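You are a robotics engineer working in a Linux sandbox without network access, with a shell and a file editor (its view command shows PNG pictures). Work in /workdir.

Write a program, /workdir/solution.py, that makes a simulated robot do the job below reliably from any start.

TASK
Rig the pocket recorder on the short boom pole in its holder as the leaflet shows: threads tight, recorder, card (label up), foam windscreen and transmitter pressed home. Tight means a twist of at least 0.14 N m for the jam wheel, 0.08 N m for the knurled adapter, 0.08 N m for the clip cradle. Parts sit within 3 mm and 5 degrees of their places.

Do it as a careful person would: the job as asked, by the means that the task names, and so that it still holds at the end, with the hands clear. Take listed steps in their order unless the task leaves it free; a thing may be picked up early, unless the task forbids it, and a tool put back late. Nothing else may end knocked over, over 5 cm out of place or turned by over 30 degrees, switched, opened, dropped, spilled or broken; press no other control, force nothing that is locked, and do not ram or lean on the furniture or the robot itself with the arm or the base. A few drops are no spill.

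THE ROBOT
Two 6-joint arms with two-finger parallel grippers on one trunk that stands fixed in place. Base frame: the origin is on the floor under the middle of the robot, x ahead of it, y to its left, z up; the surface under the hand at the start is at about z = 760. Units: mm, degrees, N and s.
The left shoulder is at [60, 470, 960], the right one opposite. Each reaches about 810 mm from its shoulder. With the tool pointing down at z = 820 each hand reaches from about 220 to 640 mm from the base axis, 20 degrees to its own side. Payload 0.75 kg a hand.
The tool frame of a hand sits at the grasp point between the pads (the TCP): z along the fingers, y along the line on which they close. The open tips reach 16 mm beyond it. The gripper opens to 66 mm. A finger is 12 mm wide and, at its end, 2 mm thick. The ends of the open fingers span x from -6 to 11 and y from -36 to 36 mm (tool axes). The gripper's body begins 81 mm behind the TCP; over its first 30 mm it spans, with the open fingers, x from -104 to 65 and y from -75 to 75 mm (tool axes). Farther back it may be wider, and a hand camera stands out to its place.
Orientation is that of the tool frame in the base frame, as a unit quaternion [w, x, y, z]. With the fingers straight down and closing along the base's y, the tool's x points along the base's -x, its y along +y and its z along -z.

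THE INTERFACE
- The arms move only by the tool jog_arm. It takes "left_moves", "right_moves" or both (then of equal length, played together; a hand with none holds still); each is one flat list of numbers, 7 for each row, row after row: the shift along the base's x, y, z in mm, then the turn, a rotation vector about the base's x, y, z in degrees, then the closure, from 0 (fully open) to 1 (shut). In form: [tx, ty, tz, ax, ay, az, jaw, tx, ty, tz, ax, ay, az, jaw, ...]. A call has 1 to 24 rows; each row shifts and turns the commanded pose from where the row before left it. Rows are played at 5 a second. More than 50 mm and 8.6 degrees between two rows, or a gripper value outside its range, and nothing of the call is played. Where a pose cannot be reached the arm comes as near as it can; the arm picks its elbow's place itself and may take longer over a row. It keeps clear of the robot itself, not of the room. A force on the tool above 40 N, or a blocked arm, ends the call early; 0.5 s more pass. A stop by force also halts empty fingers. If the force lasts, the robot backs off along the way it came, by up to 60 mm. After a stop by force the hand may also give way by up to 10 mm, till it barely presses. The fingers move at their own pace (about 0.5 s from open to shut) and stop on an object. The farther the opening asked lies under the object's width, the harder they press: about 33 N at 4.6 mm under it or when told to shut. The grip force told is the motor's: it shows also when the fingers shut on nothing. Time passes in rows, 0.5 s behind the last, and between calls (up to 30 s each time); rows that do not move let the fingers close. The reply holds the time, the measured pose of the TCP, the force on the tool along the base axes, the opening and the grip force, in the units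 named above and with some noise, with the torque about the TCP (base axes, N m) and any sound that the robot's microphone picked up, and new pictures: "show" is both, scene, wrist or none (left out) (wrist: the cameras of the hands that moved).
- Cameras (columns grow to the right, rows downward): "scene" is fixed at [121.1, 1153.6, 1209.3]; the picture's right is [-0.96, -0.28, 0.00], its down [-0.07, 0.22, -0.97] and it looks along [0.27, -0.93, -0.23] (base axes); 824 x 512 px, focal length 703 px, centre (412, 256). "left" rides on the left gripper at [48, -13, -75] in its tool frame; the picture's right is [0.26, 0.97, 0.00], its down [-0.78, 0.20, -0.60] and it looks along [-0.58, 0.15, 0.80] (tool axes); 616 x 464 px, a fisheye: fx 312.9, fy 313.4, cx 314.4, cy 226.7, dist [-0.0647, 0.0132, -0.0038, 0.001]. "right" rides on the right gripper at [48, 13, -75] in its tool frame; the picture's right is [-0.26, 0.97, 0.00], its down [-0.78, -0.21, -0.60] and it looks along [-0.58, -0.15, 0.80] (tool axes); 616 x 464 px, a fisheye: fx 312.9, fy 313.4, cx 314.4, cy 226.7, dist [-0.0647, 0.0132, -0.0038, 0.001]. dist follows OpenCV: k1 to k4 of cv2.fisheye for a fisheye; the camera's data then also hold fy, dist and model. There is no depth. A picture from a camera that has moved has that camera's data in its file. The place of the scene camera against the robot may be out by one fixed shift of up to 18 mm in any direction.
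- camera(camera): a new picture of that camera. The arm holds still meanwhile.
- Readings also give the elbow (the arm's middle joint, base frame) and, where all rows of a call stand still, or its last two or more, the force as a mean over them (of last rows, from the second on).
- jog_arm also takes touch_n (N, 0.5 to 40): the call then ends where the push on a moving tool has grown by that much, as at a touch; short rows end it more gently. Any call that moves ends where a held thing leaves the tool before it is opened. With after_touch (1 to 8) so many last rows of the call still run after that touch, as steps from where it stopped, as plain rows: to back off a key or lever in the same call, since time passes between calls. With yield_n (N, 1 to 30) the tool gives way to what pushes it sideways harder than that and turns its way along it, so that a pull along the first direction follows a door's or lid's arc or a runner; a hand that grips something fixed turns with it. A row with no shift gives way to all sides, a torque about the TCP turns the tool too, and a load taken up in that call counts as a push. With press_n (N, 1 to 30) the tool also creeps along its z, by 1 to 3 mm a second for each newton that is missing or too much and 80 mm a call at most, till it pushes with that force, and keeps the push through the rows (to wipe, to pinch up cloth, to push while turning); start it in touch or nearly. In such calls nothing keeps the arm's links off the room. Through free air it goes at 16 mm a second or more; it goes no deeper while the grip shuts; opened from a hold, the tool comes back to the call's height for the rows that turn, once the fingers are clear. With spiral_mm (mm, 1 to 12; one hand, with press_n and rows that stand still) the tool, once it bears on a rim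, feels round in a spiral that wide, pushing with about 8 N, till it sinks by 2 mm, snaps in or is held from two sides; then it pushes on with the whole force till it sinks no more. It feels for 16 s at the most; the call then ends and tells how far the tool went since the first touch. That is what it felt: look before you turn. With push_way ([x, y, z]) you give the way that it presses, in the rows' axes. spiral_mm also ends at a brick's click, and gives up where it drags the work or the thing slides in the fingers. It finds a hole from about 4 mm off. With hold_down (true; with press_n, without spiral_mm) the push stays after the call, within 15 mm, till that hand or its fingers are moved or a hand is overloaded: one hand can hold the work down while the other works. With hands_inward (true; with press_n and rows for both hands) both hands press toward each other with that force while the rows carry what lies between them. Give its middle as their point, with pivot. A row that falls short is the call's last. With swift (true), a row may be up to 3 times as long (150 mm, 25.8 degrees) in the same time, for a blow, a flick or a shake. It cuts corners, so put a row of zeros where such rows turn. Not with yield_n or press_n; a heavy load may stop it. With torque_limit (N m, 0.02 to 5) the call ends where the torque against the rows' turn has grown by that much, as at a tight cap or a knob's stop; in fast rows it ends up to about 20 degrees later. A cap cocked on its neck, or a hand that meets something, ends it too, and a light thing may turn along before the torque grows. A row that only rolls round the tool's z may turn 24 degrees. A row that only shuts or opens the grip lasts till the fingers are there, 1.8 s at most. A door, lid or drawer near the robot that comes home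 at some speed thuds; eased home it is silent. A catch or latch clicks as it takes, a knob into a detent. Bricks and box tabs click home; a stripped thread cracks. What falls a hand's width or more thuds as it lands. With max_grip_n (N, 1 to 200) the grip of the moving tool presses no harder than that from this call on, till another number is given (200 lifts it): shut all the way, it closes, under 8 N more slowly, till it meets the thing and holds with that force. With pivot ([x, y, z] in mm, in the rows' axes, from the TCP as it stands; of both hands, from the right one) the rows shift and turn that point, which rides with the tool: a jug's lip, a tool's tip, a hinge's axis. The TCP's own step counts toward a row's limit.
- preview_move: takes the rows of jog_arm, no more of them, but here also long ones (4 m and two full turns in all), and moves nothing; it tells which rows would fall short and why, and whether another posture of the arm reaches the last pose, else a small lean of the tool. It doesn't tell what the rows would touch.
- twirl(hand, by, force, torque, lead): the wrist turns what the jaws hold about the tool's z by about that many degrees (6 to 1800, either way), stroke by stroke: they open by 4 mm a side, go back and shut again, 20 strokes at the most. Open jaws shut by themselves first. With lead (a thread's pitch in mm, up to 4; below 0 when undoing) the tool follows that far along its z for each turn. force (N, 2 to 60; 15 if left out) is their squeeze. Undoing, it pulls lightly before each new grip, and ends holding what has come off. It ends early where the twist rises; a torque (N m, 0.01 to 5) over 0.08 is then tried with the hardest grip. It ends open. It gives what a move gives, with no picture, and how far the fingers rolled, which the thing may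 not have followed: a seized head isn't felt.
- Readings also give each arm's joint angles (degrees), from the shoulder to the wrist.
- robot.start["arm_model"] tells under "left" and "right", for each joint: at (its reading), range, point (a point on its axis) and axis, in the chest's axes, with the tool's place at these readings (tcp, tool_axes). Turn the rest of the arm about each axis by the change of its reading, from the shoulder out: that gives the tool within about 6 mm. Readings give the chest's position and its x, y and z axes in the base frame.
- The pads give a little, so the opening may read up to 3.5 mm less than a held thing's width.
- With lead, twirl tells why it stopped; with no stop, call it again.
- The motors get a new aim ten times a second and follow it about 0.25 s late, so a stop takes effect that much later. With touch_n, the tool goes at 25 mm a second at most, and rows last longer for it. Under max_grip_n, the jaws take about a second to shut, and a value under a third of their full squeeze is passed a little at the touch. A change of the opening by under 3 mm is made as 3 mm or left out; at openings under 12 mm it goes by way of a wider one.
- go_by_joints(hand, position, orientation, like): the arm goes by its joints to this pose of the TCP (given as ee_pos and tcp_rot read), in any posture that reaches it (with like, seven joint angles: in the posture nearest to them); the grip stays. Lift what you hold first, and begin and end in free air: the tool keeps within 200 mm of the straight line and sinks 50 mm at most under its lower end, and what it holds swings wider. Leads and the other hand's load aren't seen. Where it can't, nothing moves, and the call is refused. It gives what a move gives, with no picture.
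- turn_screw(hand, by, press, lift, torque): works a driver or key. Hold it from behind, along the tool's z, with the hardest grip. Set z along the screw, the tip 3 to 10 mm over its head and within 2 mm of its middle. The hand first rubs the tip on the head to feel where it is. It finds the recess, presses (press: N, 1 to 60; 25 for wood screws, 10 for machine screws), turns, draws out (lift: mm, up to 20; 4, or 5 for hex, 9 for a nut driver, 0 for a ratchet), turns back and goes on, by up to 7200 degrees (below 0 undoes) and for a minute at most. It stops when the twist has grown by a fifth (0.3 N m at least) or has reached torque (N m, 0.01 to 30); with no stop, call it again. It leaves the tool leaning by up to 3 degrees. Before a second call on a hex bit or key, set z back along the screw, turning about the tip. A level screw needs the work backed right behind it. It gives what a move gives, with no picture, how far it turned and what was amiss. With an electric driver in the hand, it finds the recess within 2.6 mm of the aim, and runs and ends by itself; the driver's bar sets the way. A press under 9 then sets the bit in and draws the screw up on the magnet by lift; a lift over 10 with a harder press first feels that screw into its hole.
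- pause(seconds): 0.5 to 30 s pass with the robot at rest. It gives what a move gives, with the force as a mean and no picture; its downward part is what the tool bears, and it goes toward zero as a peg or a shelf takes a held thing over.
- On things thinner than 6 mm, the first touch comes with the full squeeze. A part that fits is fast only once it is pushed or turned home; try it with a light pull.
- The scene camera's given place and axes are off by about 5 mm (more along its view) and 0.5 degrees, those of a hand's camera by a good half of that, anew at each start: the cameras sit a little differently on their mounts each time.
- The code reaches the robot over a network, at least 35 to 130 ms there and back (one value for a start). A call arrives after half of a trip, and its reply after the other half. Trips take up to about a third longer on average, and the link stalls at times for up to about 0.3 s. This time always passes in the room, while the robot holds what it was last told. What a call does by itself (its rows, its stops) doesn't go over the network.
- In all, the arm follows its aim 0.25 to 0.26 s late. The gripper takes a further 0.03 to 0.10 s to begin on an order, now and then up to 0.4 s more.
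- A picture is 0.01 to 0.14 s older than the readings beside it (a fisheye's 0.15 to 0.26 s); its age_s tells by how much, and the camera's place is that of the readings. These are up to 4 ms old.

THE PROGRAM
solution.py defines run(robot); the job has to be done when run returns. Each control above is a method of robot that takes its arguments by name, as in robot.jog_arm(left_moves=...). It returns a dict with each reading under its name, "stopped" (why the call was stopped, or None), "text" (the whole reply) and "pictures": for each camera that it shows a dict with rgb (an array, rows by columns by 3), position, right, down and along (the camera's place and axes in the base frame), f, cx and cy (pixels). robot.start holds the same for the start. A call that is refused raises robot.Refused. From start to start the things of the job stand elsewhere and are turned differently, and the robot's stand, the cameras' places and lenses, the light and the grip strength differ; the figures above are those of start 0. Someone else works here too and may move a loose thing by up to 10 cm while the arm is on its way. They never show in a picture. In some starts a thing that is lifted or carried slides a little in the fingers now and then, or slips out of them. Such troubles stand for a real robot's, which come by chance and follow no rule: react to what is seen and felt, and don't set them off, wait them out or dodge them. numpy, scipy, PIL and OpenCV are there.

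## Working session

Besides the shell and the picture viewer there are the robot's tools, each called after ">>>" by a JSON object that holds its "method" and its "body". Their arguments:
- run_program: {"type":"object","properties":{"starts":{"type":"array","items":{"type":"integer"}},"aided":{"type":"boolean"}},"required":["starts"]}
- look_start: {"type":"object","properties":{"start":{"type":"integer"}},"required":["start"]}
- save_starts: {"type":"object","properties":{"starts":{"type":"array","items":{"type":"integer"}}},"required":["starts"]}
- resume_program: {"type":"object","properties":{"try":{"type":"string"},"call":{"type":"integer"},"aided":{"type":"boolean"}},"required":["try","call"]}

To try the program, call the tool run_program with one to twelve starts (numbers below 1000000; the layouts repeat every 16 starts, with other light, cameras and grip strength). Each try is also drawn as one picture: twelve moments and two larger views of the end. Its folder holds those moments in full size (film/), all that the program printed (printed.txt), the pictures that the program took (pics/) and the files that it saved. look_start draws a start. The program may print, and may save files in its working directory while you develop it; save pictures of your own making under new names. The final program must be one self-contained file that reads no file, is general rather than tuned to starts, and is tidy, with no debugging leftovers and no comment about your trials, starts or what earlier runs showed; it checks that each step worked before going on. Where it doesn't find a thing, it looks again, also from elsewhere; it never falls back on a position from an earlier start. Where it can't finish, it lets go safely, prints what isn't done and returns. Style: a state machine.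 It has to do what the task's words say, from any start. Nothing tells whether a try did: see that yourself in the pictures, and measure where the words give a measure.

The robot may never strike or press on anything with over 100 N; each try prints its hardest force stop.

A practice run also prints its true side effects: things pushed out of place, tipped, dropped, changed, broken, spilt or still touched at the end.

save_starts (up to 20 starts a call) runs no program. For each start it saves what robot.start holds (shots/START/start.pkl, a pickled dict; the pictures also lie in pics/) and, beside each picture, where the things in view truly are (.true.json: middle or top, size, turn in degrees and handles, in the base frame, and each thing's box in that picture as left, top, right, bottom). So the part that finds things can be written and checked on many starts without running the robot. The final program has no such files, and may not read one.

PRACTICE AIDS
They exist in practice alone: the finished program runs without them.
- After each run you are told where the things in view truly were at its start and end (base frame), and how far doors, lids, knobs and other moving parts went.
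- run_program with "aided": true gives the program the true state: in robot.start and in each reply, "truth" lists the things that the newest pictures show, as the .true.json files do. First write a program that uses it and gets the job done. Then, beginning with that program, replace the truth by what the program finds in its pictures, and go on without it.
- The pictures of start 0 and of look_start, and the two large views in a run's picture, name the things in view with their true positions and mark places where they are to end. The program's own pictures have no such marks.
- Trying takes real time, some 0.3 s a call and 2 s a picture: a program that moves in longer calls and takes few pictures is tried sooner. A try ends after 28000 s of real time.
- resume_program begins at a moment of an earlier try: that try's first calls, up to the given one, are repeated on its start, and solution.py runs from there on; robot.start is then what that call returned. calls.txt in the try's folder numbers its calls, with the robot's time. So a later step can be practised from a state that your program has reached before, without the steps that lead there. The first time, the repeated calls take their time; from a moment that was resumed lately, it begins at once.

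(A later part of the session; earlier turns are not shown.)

```bash
cd /workdir; cat src/80_rigging.py; cat dev/lib.py | head -120; cat dev/t6.py; cat dev/s.sh dev/n.sh
```

```text
# ----------------------------------------------------------------------------------------------------------------------
# The threads
# ----------------------------------------------------------------------------------------------------------------------
class Thread:
    """Heights of a part's lower face: on the screw's end, where the thread begins, and when it is tight."""

    def __init__(self, rim, home, turns, pitch):
        self.rim, self.home, self.pitch = rim, home, pitch
        self.entry = home + turns * pitch


ADAPTER_HOME = STUD_SHOULDER + WHEEL_HEIGHT
THREADS = {"wheel": Thread(STUD_TOP, STUD_SHOULDER, 4, 1.59),
           "adapter": Thread(STUD_TOP, ADAPTER_HOME, 3, 1.59),
           "cradle": Thread(ADAPTER_HOME + ADAPTER_HEIGHT + 0.3, ADAPTER_HOME + ADAPTER_BODY, 4, 1.27)}
TWISTS = {"wheel": 0.25, "adapter": 0.12}
CRADLE_YAW, FIRST_TURN, STROKE_STEP = 180.0, 60.0, 7.5
CRANK_SPOT, CRANK_BITE, CRANK_FORCE = np.array([35.0, -37.0, CRADLE_FLOOR + 15.0]), 7.0, 9.5


class Screwer(Handler):
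    def __init__(self, robot):
        super().__init__(robot)
        self.to_turn, self.stop_yaw = {}, CRADLE_YAW

    def on_stud(self, height, yaw=0.0, offset=(0.0, 0.0)):
        return flat(*(self.parts["stud"][:2, 3] + offset), height, yaw)

    def fit_near(self, pictures, pieces, frame, spread, covers=()):
        """A fit from the expected place; if that is poor, the best of fits from other places and turns."""
        fit = Fit(pictures, pieces, frame, spread, (14, 10, 7, 5, 3, 2, 2), covers)
        if fit.quality < 0.45:
            guesses = [shifted(frame, shift) for shift in corners(np.arange(-24, 25, 8), np.arange(-24, 25, 8), (0,))]
            guesses += [swung(frame, self.parts["stud"][:3, 3], yaw * EZ) for yaw in range(10, 360, 10)]
            other = max((Fit(pictures, pieces, guess, spread, (14, 10, 7, 5, 3, 2, 2), covers) for guess in guesses),
                        key=lambda other: other.quality)
            if other.quality > fit.quality + 0.1:
                return other
        return fit

    def move_stud(self, place):
        shift = np.r_[place[:2], 0.0] - self.on_stud(0.0)[:3, 3]
        for name in ("holder", "stud", *self.to_turn):
            self.parts[name] = shifted(self.parts[name], shift)

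    def fit_stack(self, pictures, below, covers=()):
        """A fit of the stud with the parts that are tight on it."""
        pieces = SHAPES["stud"][1::2] if "adapter" in below else SHAPES["stud"]
        for name in below:
            pieces = pieces + moved(SHAPES[name], pose(THREADS[name].home * EZ))
        return self.fit_near(pictures, pieces, self.on_stud(0.0), loose((3.0, 3.0, 0.5), (0.1, 0.1, 0.5)), covers)

    def measure_stud(self, below):
        """Find the stud's axis from close by. False if the stud is not seen."""
        pictures = []
        for _ in range(3):
            pictures = self.views(self.on_stud(98.0)[:3, 3], 140.0, 2, pictures, elevation=35.0, without=("stud", *below))
            fit = self.fit_stack(pictures, below)
            note('stud', fit.frame[:3, 3], round(fit.quality, 2))
            if fit.quality > 0.3:
                self.move_stud(fit.frame[:3, 3])
                return True
        return False

    def start_thread(self, name):
        """Set a part on the screw's end and turn it till a light pull shows that it has caught. A part comes tight
        at the yaw where it caught, so the cradle has to catch at once if it is to end along the pole."""
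        thread = THREADS[name]
        self.to_turn.pop(name, None)
        below = list(THREADS)[:list(THREADS).index(name)]
        if not self.measure_stud(below) and name not in self.upset:
            raise Trouble("the stud was not seen")
        steps = ((thread.rim + 25.0, 0.0), (thread.rim, 0.0), (thread.entry, FIRST_TURN / 2), (thread.entry, FIRST_TURN))
        yaws = [CRADLE_YAW] if name == "cradle" else np.arange(0.0, 360.0, 15.0)
        hand, way = self.fetch(name, np.array([[self.on_stud(z, yaw - turned) for z, turned in steps] for yaw in yaws]))

        def at(height, turned=0.0, offset=(0.0, 0.0)):
            return self.on_stud(height, yaw_of(way[0]) - turned, offset) @ inverse(hand.seat)

        def wind(start, end, offset):
            low = max(thread.entry, hand.part[2, 3] - 2.0) - 1.5
            turning = [at(low, turned, offset) for turned in np.r_[start, np.linspace(start, end, 12)]]
            hand.follow(hand.joints(np.array(turning)), free=False, strain=hand.strain(hand.seat[:3, 3], -3.5 * EZ))

        first = max(thread.entry, thread.rim - 2.5)
        self.travel(hand, hand.calibration.joints(at(thread.rim + 18.0)))
        for attempt in range(9):
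            offset = self.random.normal(0.0, min(0.3 * attempt, 1.2), 2)
            self.inspect(hand, carried=True)
            hand.slide(at(thread.rim + 6.0), 4.0)
            hand.settle(at(thread.rim + 3.5, 0.0, offset), hand.seat[:3, 3], across=0.5, along=1.5)
            sh(hand, 'over')
            for circles in ((), (2.4,), (2.4, 3.6)):
                hand.plunge(at(first - 1.5, 0.0, offset), hand.seat[:3, 3], -EZ, circles)
                self.inspect(hand)
                sh(hand, 'plunged')
                if hand.part[2, 3] < (first + 1.0 if circles else thread.rim - 2.5):
                    break
            offset = hand.part[:2, 3] - self.parts["stud"][:2, 3]
            if hand.part[2, 3] < thread.rim + 0.3 and norm(offset) < 4.0:
                for _ in range(4 * (first > thread.entry)):
                    hand.push(at(thread.entry, 0.0, offset), hand.seat[:3, 3], -EZ, 1.0, lead=3.0)
                    sh(hand, 'sunk')
                    if hand.part[2, 3] < thread.entry + 1.0:
                        break
                for _ in range(2):
                    hand.push(at(thread.entry, 0.0, offset), hand.seat[:3, 3], -EZ, 4.0)
                    sh(hand, 'seated')
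                trial = 10.0 if name == "cradle" and attempt < 7 else FIRST_TURN
                wind(0.0, trial, offset)
                sh(hand, 'turned')
                low = hand.part[2, 3]
                hand.plunge(shifted(hand.tool, 7.0 * EZ), hand.seat[:3, 3], EZ)
                self.inspect(hand)
                sh(hand, 'pulled')
                if hand.part[2, 3] < min(low + np.clip(-0.3 * hand.force[2], 0.0, 2.0) + 1.0, thread.entry + 3.5):
                    wind(trial, FIRST_TURN, offset)
                    self.move_stud(self.on_stud(0.0, 0.0, 0.5 * offset)[:3, 3])
                    self.to_turn[name] = 360.0 * (thread.entry - thread.home) / thread.pitch - FIRST_TURN
                    self.release(hand)
                    self.parts[name] = self.on_stud(thread.entry, yaw_of(self.parts[name]))
                    return
            hand.slide(shifted(hand.tool, (thread.rim + 10.0 - hand.part[2, 3]) * EZ), 4.0)
            hand.slide(at(thread.rim + 12.0))
        raise Trouble("the %s did not catch its thread" % name)

    def measure_height(self, name):
        """Look at a part on the stud from the side, and tell how far it stands over its seat."""
        frame, pictures = self.parts[name], []
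        for _ in range(2):
            pictures = self.views(apply(frame, middle_of(name)), 150.0, 2, pictures, elevation=35.0,
                                  without=("stud", *THREADS))
            fit = self.fit_near(pictures, SHAPES[name], frame, loose(3.0, (0.3, 0.3, 8.0)))
            note('height', name, fit.frame[:3, 3], round(yaw_of(fit.frame), 1), round(fit.quality, 2))
            if fit.quality > 0.3:
                self.move_stud(fit.frame[:3, 3])
                self.parts[name] = flat(*fit.frame[:3, 3], yaw_of(fit.frame))
                return fit.frame[2, 3] - THREADS[name].home
        raise Lost("the %s was not seen on the stud" % name)

    def sweep(self, name):
        """The hand and the tool frames of the best clockwise stroke round a part that is down on the stud."""
        azimuths = -STROKE_STEP * np.arange(48 + 20)
        boxes, best = self.boxes(name, "stud"), (-np.inf, None, None)
        centre = self.on_stud(THREADS[name].home)
        for hand in self.hands.values():
            for lean, spin, _ in corners(np.arange(0, 56, 5), (0, 180), (0,)):
                turns = tool_turns(azimuths, lean, spin)
                tools = centre @ (pinches(4.6 * EZ, turns, 6.5) if name == "wheel" else ring_grips(turns, 1.5, ADAPTER_BODY))
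                ease = self.ease(hand, np.stack([tools[:-1], tools[1:]], axis=1), WIDTHS[name] + 13.0, boxes)
                q = hand.calibration.joints(tools)
                ease[np.abs(np.diff(q, axis=0)).max(axis=1) > 20.0] = -np.inf
                for count in (20, 16, 12, 8, 6):
                    worst = np.lib.stride_tricks.sliding_window_view(ease, count).min(axis=1)
                    for first in np.argsort(-worst)[:6]:
                        score = worst[first] + 0.1 * count - lean / 30.0
                        entry = np.array([tools[first] @ pose((0.0, 0.0, -40.0)), tools[first]])
                        if score > best[0] and np.isfinite(self.ease(hand, entry[None], OPEN, boxes)[0]):
                            best = (score, hand, tools[first:first + count + 1])
        if best[1] is None:
            raise Trouble("no hand can turn the " + name)
        return best[1:]

    def stroke(self, hand, name, tools, friction):
        """Turn the gripped part along a stroke, in short steps where its seat may be near. True once it is tight."""
        index = firm = 0
        while index < len(tools) - 1:
            part = tools[index + 1:index + (7 if self.to_turn[name] > 150.0 and not firm else 2)]
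            if not hand.follow(hand.joints(part), free=False) or not hand.holds(name, WIDTHS[name]):
                raise Trouble("the fingers lost the " + name)
            index, self.to_turn[name] = index + len(part), self.to_turn[name] - STROKE_STEP * len(part)
            if hand.twist - friction > TWISTS[name]:
                hand.wait(3)
            firm = firm + 1 if hand.twist - friction > TWISTS[name] else 0
            TW.append(hand.twist - friction)
            if firm == (1 if name == "wheel" else 3):
                return True
        return False

    def run_down(self, name):
        """Turn wheel or adapter stroke by stroke, till it stands a twist well over the one asked."""
        thread, pad, wide = THREADS[name], np.array([PAD, 0.0, 10.0]), WIDTHS[name] + 13.0
        self.measure_height(name)
        hand, stroke = self.sweep(name)

        def tools():
            rise = thread.pitch * max(0.0, self.to_turn[name]) / 360.0
            return shifted(stroke, rise * (1.0 if name == "wheel" else 0.5) * EZ)

        note('sweep', name, hand.side, len(stroke) - 1, 'lean', round(180 - tilt_of(stroke[0])))
        self.travel(hand, hand.calibration.joints(tools()[0] @ pose((0.0, 0.0, -40.0))), wide)
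        hand.look()
        hand.slide(tools()[0], 6.0)
        friction = []
        for part in np.array_split(tools()[1:], 6):
            hand.follow(hand.joints(part))
            friction.append(hand.twist)
        note('friction', np.array2string(np.array(friction), precision=2))
        tight = False
        while not tight:
            if self.to_turn[name] < -720.0:
                self.to_turn[name] = 0.0
                raise Trouble("the %s did not come tight" % name)
            hand.follow(hand.joints(tools()[-2::-1]))
            hand.settle(tools()[0], pad, across=1.0, along=1.2)
            hand.grip(0.0, 13.0 if name == "wheel" else 200.0)
            tight = self.stroke(hand, name, tools(), np.median(friction))
            note('stroke', CALLS[0], round(self.to_turn[name]), (100 * np.array(TW)).round().astype(int), hand.gap, TW.clear())
            hand.relax()
            hand.grip(wide)
        self.parts[name] = self.on_stud(thread.home)
        self.withdraw(hand)
        if self.measure_height(name) > 1.3:
            raise Trouble("the %s is not down on its seat" % name)

    def crank_grip(self, riders):
        """The hand and its orientation with which the shut finger tips best go round the stud."""
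        azimuth, lean, spin = corners(np.arange(-90, 91, 15), np.arange(0, 51, 5), (0, 180)).T
        turns = tool_turns(azimuth, lean, spin)
        spots = [apply(self.on_stud(THREADS["cradle"].entry, yaw), CRANK_SPOT) for yaw in range(0, 360, 30)]
        tools = pinches(np.array(spots + [spots[-1] + 30.0 * EZ]), turns[:, None], CRANK_BITE)
        boxes = self.boxes("stud", *THREADS, *riders)
        scores = {side: self.ease(hand, tools, 0.0, boxes) - lean / 20.0 - spin / 900.0 for side, hand in self.hands.items()}
        side = max(scores, key=lambda side: scores[side].max())
        if not np.isfinite(scores[side].max()):
            raise Trouble("no hand can turn the cradle")
        return self.hands[side], turns[scores[side].argmax()]

    def cradle_to_turn(self):
        """The count of what the cradle has still to turn, corrected by how it was last seen."""
        self.to_turn["cradle"] += wrap(yaw_of(self.parts["cradle"]) - self.stop_yaw - self.to_turn["cradle"])
        return self.to_turn["cradle"]

    def crank(self, riders):
        """Drive the cradle round with the shut finger tips against the outside of a wing, till it stands a firm push."""
        def place(left):
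            return self.on_stud(thread.home + thread.pitch * max(0.0, left) / 360.0, self.stop_yaw + left)

        def at(left, shift=np.zeros(3)):
            return pinches(apply(place(left), CRANK_SPOT + shift), rotation, CRANK_BITE)

        thread, tip = THREADS["cradle"], np.array([PAD, 0.0, TIP - CRANK_BITE])
        self.free_hands()
        hand, rotation = self.crank_grip(riders)
        left, outward = self.cradle_to_turn() + 40.0, unit(CRANK_SPOT * (1, 1, 0))
        note('crank', hand.side, 'lean', round(180 - tilt_of(pose(rotation=rotation))), 'left', left)
        self.travel(hand, hand.calibration.joints(at(left, 30.0 * EZ)), 0.0)
        hand.look()
        hand.settle(at(left, 18.0 * EZ), tip, across=1.5)
        hand.slide(at(left), 5.0)
        force, crept, trim = 2.0, 0.0, np.zeros(3)
        while force <= CRANK_FORCE:
            if left < -500.0:
                raise Lost("the cradle did not come tight")
            ahead = left - np.array([0.5, 1.0]) * (2.0 if force > 2.0 else 12.0 if left > 20.0 else 7.0)
            push = -force * about(2, self.stop_yaw + ahead + 15.0)[:, :, 0]
            hand.follow(hand.joints(np.array([at(angle, trim) for angle in ahead])), free=False, rest=int(force > 2.0),
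                        strain=hand.strain(tip, push))
            spot = apply(inverse(place(left)) @ hand.tool, tip)
            gone = math.degrees(np.angle(complex(*CRANK_SPOT[:2]) / complex(*spot[:2])))
            missed = (norm(CRANK_SPOT[:2]) - norm(spot[:2])) * outward + (CRANK_SPOT[2] - spot[2]) * EZ
            trim = np.clip(0.8 * trim + 0.4 * missed, -3.0, 3.0)
            if force > 2.0 or gone < 3.0 or norm(missed) > 3.5: note('crank', CALLS[0], round(left), round(gone, 1), force, round(missed @ outward, 1), round(missed[2], 1), hand.force)
            left, crept = left - gone, crept + gone
            self.to_turn["cradle"] = min(left, self.to_turn["cradle"])
            if gone > (3.0 if force == 2.0 else 6.0) or crept > 15.0:
                force, crept = 2.0, 0.0
            elif force == 2.0 or gone < 1.5:
                force += 2.5
        hand.relax()
        hand.slide(at(left + 20.0), 4.0)
        hand.slide(shifted(hand.tool, 30.0 * EZ))
        change = place(self.to_turn["cradle"]) @ inverse(self.parts["cradle"])
        for name in riders:
            self.parts[name] = change @ self.parts[name]

    def tighten_cradle(self):
        """The cradle is tight when it stands the push after all its turns, down on the adapter."""
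        self.measure_height("cradle")
        self.crank(("cradle",))
        height, left = self.measure_height("cradle"), self.cradle_to_turn()
        if height > 3.0 or (left > 20.0 and (height > 0.8 or abs(wrap(left)) > 20.0)):
            raise Trouble("the cradle is not at its stop")
        self.stop_yaw, self.to_turn["cradle"] = yaw_of(self.parts["cradle"]), 0.0
        self.parts["cradle"][2, 3] = THREADS["cradle"].home
import glob,pickle,json,os,sys,time
for _f in sorted(glob.glob('/workdir/src/*.py')): exec(compile(open(_f).read(),_f,'exec'))
from tools import sheet,save,zoom,truth,start
np.set_printoptions(linewidth=200,suppress=True,precision=2)
def told(d): return pose(d['position'],Rotation.from_matrix(np.column_stack([d['right'],d['down'],d['along']])).as_matrix())
def oldlog(run): return pickle.load(open(glob.glob(f'/workdir/runs/{run}*/log.pkl')[0],'rb'))
def pics(name='loc004'):
    out=[]
    for e in pickle.load(open(f'/workdir/dev/{name}.pkl','rb')):
        P=Picture(e['data']); P.frame=e['frame']; P.e=e; out.append(P)
    return out
def plane(P,frame,u0,u1,v0,v1,res,gamma=1.0,tick=10):
    """picture resampled on the xy plane of frame"""
    us=np.arange(u0,u1,res); vs=np.arange(v1,v0,-res); U,V=np.meshgrid(us,vs)
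    px=P.pixels(apply(frame,np.stack([U,V,0*U],-1).reshape(-1,3))).reshape(U.shape+(2,)).astype(np.float32)
    im=cv2.remap(P.rgb,px[...,0],px[...,1],cv2.INTER_CUBIC); im=(255*(im/255.)**gamma).astype(np.uint8)
    for u in range(int(math.ceil(u0/tick))*tick,int(u1),tick):
        x=int((u-u0)/res); cv2.line(im,(x,0),(x,8),(255,255,0),1); cv2.putText(im,str(u),(x-10,20),0,0.38,(255,255,0),1,cv2.LINE_AA)
        for v in range(int(math.ceil(v0/tick))*tick,int(v1),tick): im[max(0,int((v1-v)/res)-1):int((v1-v)/res)+1,max(0,x-1):x+1]=(255,0,255)
    for v in range(int(math.ceil(v0/tick))*tick,int(v1),tick):
        y=int((v1-v)/res); cv2.line(im,(0,y),(8,y),(255,255,0),1); cv2.putText(im,str(v),(10,y+4),0,0.38,(255,255,0),1,cv2.LINE_AA)
    return im
def draw(P,items,z=3,size=None,gamma=0.8,reach=2,covers=()):
    """zoomed overlay of [(pieces,frame)]"""
    Es=[Edges(P,p,f,reach,covers) for p,f in items]; Es=[e for e in Es if e.count]
    px=np.vstack([e.pixels for e in Es]) if Es else np.array([[0,0],[616,464]]); c=(px.min(0)+px.max(0))/2
    size=size or 400; z=min(6,size/(np.ptp(px,axis=0).max()+24)); o=c-size/2/z
    M=np.array([[1/z,0,o[0]],[0,1/z,o[1]]]); im=cv2.warpAffine(P.rgb,M,(size,size),flags=cv2.INTER_CUBIC|cv2.WARP_INVERSE_MAP)
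    im=(255*(im/255.)**gamma).astype(np.uint8)
    for e in Es:
        for p,s,of in zip(e.pixels,e.strength,e.offset):
            u=((p-o)*z*4).round().astype(int); cv2.circle(im,tuple(map(int,u)),4,(0,255,255) if s>.25 and abs(of)<1 else (255,0,255),-1,cv2.LINE_AA,2)
    return im
def balance(P):
    g=is_green(P.soft); P.soft=P.soft*(np.array([140,180,148])/np.median(P.soft[g],axis=0)).astype(np.float32)
def rundir(run,st=None): return sorted(glob.glob(f'/workdir/runs/{run:03d}_start{st if st is not None else "*"}'))[0]
_LOG={}
def logpics(run,st=None,lo=0,hi=1e9):
    out=[]
    if (run,st) not in _LOG: _LOG.clear(); _LOG[run,st]=pickle.load(open(rundir(run,st)+'/log.pkl','rb'))
    for e in _LOG[run,st]:
        if not lo<=e['call']<=hi: continue
        P=Picture(dict(rgb=cv2.imdecode(np.frombuffer(e['rgb'],np.uint8),1),**e['lens'])); P.e=e
        P.frame,P.tool,P.located=e['frame'],e['tool'],e['located']; P.soft=P.soft*e['gain']
        P.fingers=P.hidden=paint(P,finger_pieces(e['gap']),P.tool,3); out.append(P)
    return out
NAMES={'wheel':'jam wheel','adapter':'knurled adapter','cradle':'clip cradle','recorder':'pocket recorder','card':'recorder card','foam':'foam windscreen','transmitter':'plug-in transmitter'}
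def true_places(st):
    T=truth(st%16); b=np.array(T['work board']['centre'],float); b[2]=771
    return {k:(np.array(T[v]['centre'])-b,T[v]['yaw'],T[v]['tilt']) for k,v in NAMES.items()}
def note(*a): print(*a)
def off_truth(*a): return ''
class FakeRobot:
    def __init__(s,st): s.start=start(st)
def true_frames(st):
    T=true_places(st); out={}
    out['holder']=flat(75.3,.2,0,0); out['stud']=flat(75.3,.2,0,0)
    def put(n,up,yaw_dir,axis):
        F=resting(n,up,T[n][0][:2],0.0); d=F[:3,axis]; out[n]=squared_up(n,resting(n,up,T[n][0][:2],yaw_dir-math.degrees(math.atan2(d[1],d[0]))))
    put('wheel',EZ,0,0); put('adapter',EY,T['adapter'][1]-90,2); put('cradle',TAIL_DOWN if T['cradle'][2]>10 else EZ,T['cradle'][1]+90,1)
    put('recorder',EZ,T['recorder'][1]+90,1); put('card',EZ,180,1); put('foam',EY,0,2); put('transmitter',EY,180,2)
    return out
def fake(st,cls=None):
    B=(cls or Handler)(FakeRobot(st)); T=truth(st); b=np.array(T['work board']['centre'],float); b[2]=771; B.board=b
    for h in B.hands.values(): h.calibration.terms[:3]=b
    B.parts=true_frames(st); B.fixtures=boxes_at(np.eye(4),[((-112,-100),(266,298),(0,16)),((-83,-67),(-300,-260),(0,14))])
    return B
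def held(run,st,name):
    L=logpics(run,st); return [(i,P,L[i+1].e['seat'] if i+1<len(L) else P.e['seat']) for i,P in enumerate(L) if P.e['load']==name]
def show(ims,cols=4,labels=None): sheet(ims,cols,'/workdir/pics/a.png',labels)
from t4 import *
def load(run,st,call):
    s=pickle.load(open(rundir(run,st)+f'/state_{call}.pkl','rb')); B=fake(st%16,Rigger)
    for k in ('board','parts','fixtures','out','to_turn','fitted','upset','stop_yaw','searches'): setattr(B,k,s.get(k,getattr(B,k)))
    for side,d in s['hands'].items():
        h=B.hands[side]; h.kinematics.__dict__.update(d.pop('kin')); h.calibration.__dict__.update(d.pop('cal')); h.__dict__.update(d)
    return B
if __name__=='__main__':
    B=load(41,11,951)
    for f,h in B.fixtures: print(f[:3,3],h)
    print(B.parts['card']); print({k:v[:3,3] for k,v in B.parts.items()})
    tools,cost=grips('card'); ways,wo=ways_of(B,'card')
    for h in B.hands.values():
        print(h.side,B.ease_of_taking(h,'card',B.parts['card'][None],tools,2.1)[0].round(1)); print(B.ease(h,ways[None]@tools[:,None,None],10,B.boxes('card',*wo))[:,0].round(1))
#!/bin/bash
# summary of a run: states with call numbers, troubles, stops
for d in /workdir/runs/${1}_*; do echo "== $(basename $d) $(grep -c CHECKPOINT $d/notes.txt) states; last: $(grep CHECKPOINT $d/notes.txt | tail -1 | cut -c12-)"; grep -e TROUBLE -e '^   call' -e Error $d/notes.txt | grep -v "None \['heard: snap'\]" | sed 's/(the readings.*//; s/; the commanded.*//' | cut -c1-${2:-150} | head -${3:-12}; done
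#!/bin/bash
d=/workdir/runs/$1; [ -d $d ] || d=$(ls -d /workdir/runs/${1:-}* | tail -1)
grep -v -e '^look.*True' -e tight/ $d/notes.txt | sed 's/np.float64//g;s/None//;s/  */ /g;s/ spin.*gap/ gap/' | cut -c1-${2:-150}
```

```bash
cd /workdir/dev; ./n.sh 053_start61 170 | awk '/CHECKPOINT/ {print; next} /adapter|over|plunged|seated|turned|pulled|sunk/ {print}' | sed -n 1,140p
```

```text
CHECKPOINT 0 find the parts t=0
stock adapter (array([-40.5, 6. , 9.3]), 0.75)
CHECKPOINT 39 start the wheel t=55
over c 72 part [ 75.8 -0. 104. ] tilt 0.3 yaw 0.1 F [-0.2 0.9 -0.7] gap 45.2
plunged c 75 part [76. 0.5 98.4] tilt 0.6 yaw 0.0 F [-2.2 -2.6 1.4] gap 45.2
sunk c 76 part [76.1 0.1 93.5] tilt 0.1 yaw -0.4 F [ 6.3 5. -0.3] gap 45.2
sunk c 77 part [75.7 -0.1 92.4] tilt 0.2 yaw -0.2 F [ 5.3 2.1 10.5] gap 45.2
seated c 78 part [75.7 -0.1 92.4] tilt 0.4 yaw 0.1 F [-8.5 -6. 6.8] gap 45.2
seated c 79 part [75.8 -0. 92.3] tilt 0.1 yaw -0.1 F [3.7 1.7 9.5] gap 45.2
turned c 80 part [75.7 -0.1 91.9] tilt 0.1 yaw -59.9 F [5.2 2.4 5.4] gap 45.2
pulled c 83 part [75.3 -0.1 92.4] tilt 0.7 yaw -59.9 F [ 9.2 7.8 -9.4] gap 45.2
CHECKPOINT 88 tighten the wheel t=131
CHECKPOINT 216 start the adapter t=360
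find adapter 241 (array([-38.5, 7.2, 9.2]), array([ 0., 1., -0.]), 0.64, 'TRUTH [-0.5 1. 0.1] tilt 90/90')
plan adapter right grip [ 0. -1. 0.] [ 0. -0. -1.] 18.0 relay (array([-26.6, -91.6, 9.1]), array([0., 1., 0.]))
refit adapter [ 0.1 0.2 -0. 0.3 -0.8 0. ] 0.72 1.0 TRUTH [-0.6 1. 0.2] tilt 90/90
take adapter [-0.1 0.8 -0.1 -0. -0. 0.2] [0.9 0.6 2.3]
inspect adapter [-0.1 0.2 0.1 0.9 0. 0. ] 0.72 0.69 16.7 TRUTH [-0.1 0. 0.4] tilt 91/90
inspect adapter [ 0. 0. -0.1 -0.4 0.1 0. ] 0.72 0.69 16.7 TRUTH [ 0.5 -0.3 0.4] tilt 89/88
find adapter 239 (array([-33.5, -75. , 9. ]), array([0., 1., 0.]), 0.62, 'TRUTH [ 3. -6.9 0.3] tilt 88/92')
plan adapter right grip [-0. -0.6 -0.8] [-0. -0.8 0.6] 18.0 direct 
refit adapter [ 0.2 -0.4 -0. -0.7 -0.1 0.2] 0.68 1.0 TRUTH [ 3.1 -6.8 0. ] tilt 88/92
take adapter [-0.9 0.3 0.1 -0. -0. -0.5] [ 0.9 0.7 -1.6]
inspect adapter [-0.3 0.9 3.3 -2. -0.8 0.3] 0.47 0.69 17.1 TRUTH [ 3.8 -9.4 1.1] tilt 85/92
inspect adapter [ 0.7 0.2 -4.4 5.2 0.7 0.1] 0.58 0.73 17.1 TRUTH [0.3 0.9 5.7] tilt 5/176
over c 275 part [ 76.6 1.1 107.1] tilt 0.8 yaw 89.8 F [-1.9 -2.2 9.8] gap 17.1
inspect adapter [ 0.1 -0.1 -0. 0. -0.1 -0. ] 0.6 0.72 17.1 TRUTH [0.2 0.9 5.9] tilt 0/179
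plunged c 278 part [ 78.1 1.9 107. ] tilt 0.6 yaw 89.3 F [-4. -6.3 16.5] gap 17.1
inspect adapter [-0.2 -0. 0.3 -1.4 -0.1 0. ] 0.55 0.69 16.7 TRUTH [-0.2 0.4 5.9] tilt 0/175
plunged c 281 part [ 78.8 5.4 101.1] tilt 0.2 yaw 89.6 F [ 7.8 6. -0.3] gap 16.7
inspect adapter [ 0.1 0.2 0.7 -1.2 0. 0. ] 0.49 0.68 16.7 TRUTH [-2.1 1.3 6.7] tilt 0/168
plunged c 284 part [ 76. 6.2 101.9] tilt 0.3 yaw 89.2 F [5.4 6.4 0.9] gap 16.7
inspect adapter [-0. -0.1 0.3 -0.6 -0. 0. ] 0.53 0.68 16.7 TRUTH [-1.6 1.3 7.3] tilt 0/169
over c 295 part [ 75.9 -4.2 104.8] tilt 1.4 yaw 88.7 F [ 1. -0.8 1.7] gap 16.7
inspect adapter [-0.1 -0.3 0.2 -0.9 -0.1 0. ] 0.52 0.67 16.7 TRUTH [-1.3 0.6 6.7] tilt 1/173
plunged c 298 part [ 77.5 -4.5 101.9] tilt 1.2 yaw 89.3 F [-4.9 -6.3 11.7] gap 16.7
inspect adapter [ 0.1 -0. 0.3 -0.2 -0. -0. ] 0.53 0.68 16.7 TRUTH [-1.4 1.3 7.1] tilt 1/174
plunged c 301 part [ 79.4 -1.6 102.3] tilt 1.3 yaw 89.8 F [2.7 1.5 4.5] gap 16.7
inspect adapter [ 0. -0. -0. -0. -0. -0.] 0.57 0.68 16.7 TRUTH [-0.9 0.7 7. ] tilt 2/175
plunged c 304 part [ 79.6 -0.1 102.3] tilt 2.5 yaw 90.2 F [4.7 1.7 1.6] gap 16.7
inspect adapter [ 0. -0. 0. -0. -0. -0.] 0.56 0.68 16.7 TRUTH [-1.1 0.9 7.3] tilt 0/172
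over c 315 part [ 78.5 2.2 107.1] tilt 1.0 yaw 89.7 F [4.1 1.5 2.5] gap 16.7
inspect adapter [-0. -0. 0.1 -0.4 -0.1 0. ] 0.55 0.67 16.7 TRUTH [-1.2 0.6 7.1] tilt 1/174
plunged c 318 part [ 79.6 0.6 102.3] tilt 1.4 yaw 89.0 F [-0.8 -3.7 7.8] gap 16.7
inspect adapter [ 0. -0.1 0. -0.7 -0.1 0. ] 0.56 0.68 16.7 TRUTH [-1.3 1.1 7.2] tilt 1/173
plunged c 321 part [ 79.3 1.2 102.4] tilt 1.7 yaw 89.1 F [5.5 3.9 1.4] gap 16.7
inspect adapter [ 0. -0.1 -0.6 0.1 -0. -0. ] 0.54 0.68 16.7 TRUTH [-0.9 0.4 6.7] tilt 2/173
plunged c 324 part [ 78.5 2.6 101.9] tilt 2.6 yaw 89.3 F [5.6 4.3 0. ] gap 16.7
inspect adapter [ 0. -0.1 -0.1 -0.2 -0. 0. ] 0.55 0.68 16.7 TRUTH [-1.1 1.4 6.3] tilt 0/171
over c 335 part [ 77.7 -1.7 104.9] tilt 1.7 yaw 89.2 F [3.6 1.9 1.1] gap 16.7
inspect adapter [-0.1 -0.1 -0.2 -0.1 -0.1 0. ] 0.56 0.68 16.7 TRUTH [-0.6 0.7 6.2] tilt 2/173
plunged c 338 part [ 77.8 -3.1 101.4] tilt 2.6 yaw 89.6 F [-3. -5.5 9.5] gap 16.7
inspect adapter [ 0. -0.1 -0.1 -0.3 -0.1 0. ] 0.57 0.71 16.7 TRUTH [-1.3 0.9 6.1] tilt 3/174
plunged c 341 part [ 78. -2.9 101.4] tilt 3.4 yaw 90.1 F [ 1.1 -1.9 5.4] gap 16.7
inspect adapter [ 0. -0.1 -0. -0.4 -0. 0. ] 0.53 0.71 16.7 TRUTH [-0.3 0.3 6.2] tilt 4/175
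plunged c 344 part [ 78.8 -0.3 101.5] tilt 4.2 yaw 90.6 F [5.7 3.2 1.1] gap 16.7
seated c 345 part [ 79. -0.2 101.1] tilt 0.6 yaw 90.3 F [-0.5 -0.4 12.8] gap 16.7
seated c 346 part [ 79.4 -0.1 101. ] tilt 0.2 yaw 90.1 F [ 0.8 0.7 10.3] gap 16.7
turned c 347 part [ 80.7 0.6 101.3] tilt 0.8 yaw 30.4 F [-2.3 -2.7 8.7] gap 16.7
inspect adapter [-0.1 -0.3 0.5 0.5 -0. -0. ] 0.43 0.7 16.7 TRUTH [0. 1.7 7. ] tilt 1/175
pulled c 350 part [ 80.9 0.1 103.4] tilt 1.9 yaw 30.6 F [ 7. 8.1 -2.3] gap 16.7
inspect adapter [ 0.1 0.1 0.1 -0.1 -0. -0. ] 0.56 0.71 16.7 TRUTH [-0.3 1.5 7.6] tilt 0/173
over c 361 part [ 78.1 -3.3 102.9] tilt 1.2 yaw 88.9 F [ 4. 0.5 -3.2] gap 16.7
inspect adapter [-0.1 -0.1 0.1 -0.7 -0. 0. ] 0.56 0.7 16.7 TRUTH [-1. 0.8 6.6] tilt 1/175
plunged c 364 part [ 77.7 -4.2 101.9] tilt 1.0 yaw 89.3 F [-3.8 -6. 6.8] gap 16.7
inspect adapter [ 0. -0.1 0. -0.3 0. -0. ] 0.55 0.69 16.7 TRUTH [-0.1 0.6 6.7] tilt 1/175
plunged c 367 part [ 79.6 -0.3 102. ] tilt 1.0 yaw 90.3 F [ 3.1 0.5 -0.9] gap 16.7
inspect adapter [ 0. -0.1 -0.1 -0.3 0. -0. ] 0.57 0.7 16.7 TRUTH [-1. 1.2 6.8] tilt 1/176
plunged c 370 part [ 79.6 1.4 102.1] tilt 1.7 yaw 90.5 F [ 4.7 3.9 -2.7] gap 16.7
inspect adapter [ 0. -0. -0.2 -0. 0. -0. ] 0.59 0.69 16.7 TRUTH [-0.2 0.8 6.6] tilt 0/174
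over c 381 part [ 77. 1.8 107.9] tilt 0.8 yaw 89.6 F [-3. -4.8 9. ] gap 16.7
inspect adapter [-0. -0.1 0.3 -0.4 0. 0. ] 0.59 0.68 16.7 TRUTH [-0.9 0.9 6.7] tilt 0/175
plunged c 384 part [ 79.9 1.8 101.9] tilt 0.8 yaw 88.9 F [ 0.2 -2.6 8.2] gap 16.7
inspect adapter [-0. -0. 0.1 -0.1 0. 0. ] 0.6 0.69 16.7 TRUTH [-0.8 0.7 6.9] tilt 1/176
plunged c 387 part [ 79.8 1.8 102.1] tilt 1.3 yaw 88.3 F [2.8 0.4 3.9] gap 16.7
inspect adapter [-0. -0. -0.1 -0.2 -0. -0. ] 0.58 0.68 16.7 TRUTH [-0.2 1. 6.8] tilt 2/177
plunged c 390 part [ 79.3 3. 102. ] tilt 2.3 yaw 88.4 F [3.2 4. 1.9] gap 16.7
inspect adapter [ 0. 0. -0.3 0.3 0. -0. ] 0.6 0.69 16.7 TRUTH [-0.3 1.1 7. ] tilt 0/175
over c 401 part [ 78.9 0.1 106.5] tilt 1.5 yaw 90.1 F [4.7 0.1 3.8] gap 16.7
inspect adapter [-0. -0.1 0. -0.3 -0. -0. ] 0.6 0.68 16.7 TRUTH [-0.4 1. 6.5] tilt 2/176
plunged c 404 part [ 79.1 -1.9 101.7] tilt 2.0 yaw 89.5 F [-2.7 -5.1 9.1] gap 16.7
inspect adapter [-0. -0. -0. -0.2 0. -0. ] 0.58 0.69 16.7 TRUTH [0.1 0.3 6.5] tilt 2/177
plunged c 407 part [ 79.5 -0.4 101.8] tilt 2.9 yaw 89.8 F [4.7 3.3 1.7] gap 16.7
inspect adapter [ 0. -0.1 -0.1 -0.1 0. -0. ] 0.54 0.69 16.7 TRUTH [0.3 0.5 6.4] tilt 3/178
plunged c 410 part [ 79.6 0.9 101.7] tilt 3.5 yaw 89.9 F [5.8 3.6 0.7] gap 16.7
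inspect adapter [ 0. -0. -0.1 0.1 0. -0. ] 0.6 0.69 16.7 TRUTH [-0.6 0.7 6.1] tilt 0/175
over c 421 part [ 74.4 2.8 107.7] tilt 0.9 yaw 89.7 F [-5.5 -5.1 11.1] gap 16.7
inspect adapter [ 0.2 -0.5 -0.7 0.8 0. -0. ] 0.58 0.73 16.7 TRUTH [1. 1.1 5.2] tilt 1/178
plunged c 424 part [ 77.7 4.1 106.4] tilt 1.4 yaw 89.6 F [-5.3 -4.2 16. ] gap 16.7
inspect adapter [-0. 0. -0. -0.6 -0.1 0. ] 0.51 0.72 16.7 TRUTH [0.4 0.7 5. ] tilt 1/178
plunged c 427 part [ 77.9 6.8 100.2] tilt 1.9 yaw 89.8 F [6.7 4.5 0.2] gap 16.7
inspect adapter [-0.1 0. -0.1 -0.3 -0.1 0. ] 0.53 0.7 16.7 TRUTH [0.4 1.1 5. ] tilt 0/177
over c 438 part [ 75.7 1.4 106.3] tilt 1.0 yaw 90.0 F [-2.2 -2.8 4.6] gap 16.7
inspect adapter [-0. -0.2 -0.4 -0.4 -0.1 0. ] 0.55 0.7 16.7 TRUTH [-0.1 1. 4.9] tilt 0/177
plunged c 441 part [ 76.9 2.1 106.1] tilt 0.6 yaw 90.1 F [-5.9 -5. 11.7] gap 16.7
inspect adapter [ 0. -0.2 0. -0.7 -0. 0. ] 0.53 0.7 16.7 TRUTH [0.1 1.4 4.8] tilt 0/178
plunged c 444 part [ 80.1 3.5 100. ] tilt 0.8 yaw 90.2 F [ 7.7 4.8 -3. ] gap 16.7
TROUBLE 446 start the adapter the adapter did not catch its thread 
 TRUE knurled adapter [438.0, -153.0, 890.0] -170.0 177
CHECKPOINT 447 start the adapter t=671
inspect adapter [ 0. 0.1 -0.6 0.1 -0. -0. ] 0.58 0.7 16.7 TRUTH [ 1. -0.1 4.6] tilt 0/178
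over c 462 part [ 74. 0.2 106. ] tilt 0.4 yaw -135.1 F [-2. 0.6 3.6] gap 16.7
inspect adapter [ 0. 0. 0.1 -0.2 -0. -0. ] 0.56 0.7 16.7 TRUTH [ 0.9 -0.1 4.5] tilt 0/177
plunged c 465 part [ 74.8 1. 105.9] tilt 0.5 yaw -134.7 F [-5.2 -4.3 10.6] gap 16.7
inspect adapter [-0. -0.1 0. -0.3 -0. 0. ] 0.56 0.7 16.7 TRUTH [ 0.9 -0.1 4.6] tilt 1/177
plunged c 468 part [ 76.7 2.2 106. ] tilt 1.2 yaw -135.1 F [-3.5 -2. 8.4] gap 16.7
inspect adapter [-0. -0. 0.1 -0.2 -0. -0. ] 0.56 0.7 16.7 TRUTH [ 1.5 -0.8 4.6] tilt 1/176
plunged c 471 part [ 77.2 2.6 106. ] tilt 1.8 yaw -135.1 F [-0.1 -0.6 6.9] gap 16.7
inspect adapter [-0. -0.1 -0.2 -0.2 -0. 0. ] 0.59 0.7 16.7 TRUTH [ 1.4 -0.2 4.4] tilt 0/178
over c 479 part [ 74.5 -0.1 105.8] tilt 0.3 yaw -134.9 F [0.9 0.4 0.3] gap 16.7
inspect adapter [-0. -0. 0.2 -0.2 0. -0. ] 0.57 0.7 16.7 TRUTH [ 0.9 -0.1 4.6] tilt 0/178
plunged c 482 part [ 74.7 1. 105.9] tilt 0.7 yaw -134.8 F [-4.3 -3.8 9.1] gap 16.7
inspect adapter [ 0. 0. 0.1 -0.1 0. -0. ] 0.54 0.7 16.7 TRUTH [ 0.9 -0.8 4.7] tilt 1/177
plunged c 485 part [ 76.6 2.4 106.1] tilt 1.0 yaw -135.1 F [-2.5 -1.3 8.3] gap 16.7
inspect adapter [-0. -0. -0.1 -0. -0. -0. ] 0.59 0.7 16.7 TRUTH [ 0.8 -0.1 4.6] tilt 1/177
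plunged c 488 part [ 75.3 3.3 106. ] tilt 1.7 yaw -134.8 F [-3.8 -2.1 7.4] gap 16.7
inspect adapter [-0. -0. -0.2 -0. -0. 0. ] 0.59 0.7 16.7 TRUTH [ 0.7 -0.7 4.2] tilt 0/179
over c 496 part [ 74.9 -0.4 105.8] tilt 0.6 yaw -135.1 F [-4.1 -1.3 -1.4] gap 16.7
inspect adapter [ 0. 0. 0.2 -0.1 0. 0. ] 0.58 0.7 16.7 TRUTH [0.6 0. 4.6] tilt 0/177
plunged c 499 part [ 76.6 1.2 105.9] tilt 0.9 yaw -135.2 F [-5.9 -3.5 6.4] gap 16.7
inspect adapter [-0. 0. -0. -0. -0. -0.] 0.59 0.7 16.7 TRUTH [0.8 0. 4.6] tilt 0/178
plunged c 502 part [ 76.7 2.3 105.9] tilt 0.8 yaw -135.2 F [ 0.6 -1.5 4.4] gap 16.7
inspect adapter [-0. 0. 0.1 -0. -0. -0. ] 0.55 0.7 16.7 TRUTH [ 0.8 -0.4 4.7] tilt 1/177
plunged c 505 part [ 78.8 4.7 102.1] tilt 1.1 yaw -135.1 F [0.5 1.9 0. ] gap 16.7
inspect adapter [-0. -0. -0.3 0. -0. 0. ] 0.6 0.7 16.7 TRUTH [ 0.6 -0.1 4. ] tilt 0/179
over c 512 part [ 73.2 1.7 105.9] tilt 0.5 yaw -135.1 F [-0.4 0.3 1. ] gap 16.7
inspect adapter [ 0. -0. 0. -0.1 0. 0. ] 0.57 0.7 16.7 TRUTH [ 1.5 -0.5 4.4] tilt 0/178
plunged c 515 part [ 74.3 2.7 105.7] tilt 0.9 yaw -135.1 F [-4.1 -2.7 7.8] gap 16.7
inspect adapter [-0. -0. 0.1 -0.2 -0. 0. ] 0.56 0.7 16.7 TRUTH [ 1.4 -0.4 4.5] tilt 1/177
plunged c 518 part [ 76.1 3.9 105.9] tilt 1.4 yaw -135.4 F [-2.7 -1.4 5.4] gap 16.7
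inspect adapter [-0. 0. 0.1 -0. 0. -0. ] 0.52 0.7 16.7 TRUTH [ 1.3 -0.7 4.2] tilt 1/177
plunged c 521 part [ 75. 6.6 101.5] tilt 1.7 yaw -134.9 F [-2.5 2.3 1.2] gap 16.7
inspect adapter [-0. -0. -0.2 0.2 -0. -0. ] 0.6 0.7 16.7 TRUTH [1.3 0. 4.3] tilt 0/179
over c 527 part [ 73.7 0.8 105.6] tilt 0.1 yaw -135.0 F [-5. -2.2 1.9] gap 16.7
inspect adapter [ 0. 0. 0.1 -0.1 0. 0. ] 0.58 0.69 16.7 TRUTH [ 1.5 -0.2 4.4] tilt 0/178
plunged c 530 part [ 75.3 2. 105.7] tilt 0.8 yaw -134.8 F [-5.4 -2.8 6.6] gap 16.7
inspect adapter [-0. -0. 0. -0. 0. -0.] 0.55 0.69 16.7 TRUTH [0.7 0.1 4.5] tilt 1/178
plunged c 533 part [ 76.4 2.4 105.8] tilt 1.3 yaw -135.2 F [-2.5 -1.5 5.4] gap 16.7
inspect adapter [ 0. 0. 0. -0. 0. -0.] 0.54 0.69 16.7 TRUTH [ 1.4 -0.4 4.4] tilt 1/177
plunged c 536 part [ 79.2 3. 104.8] tilt 1.7 yaw -135.3 F [2.9 2.3 4.2] gap 16.7
```

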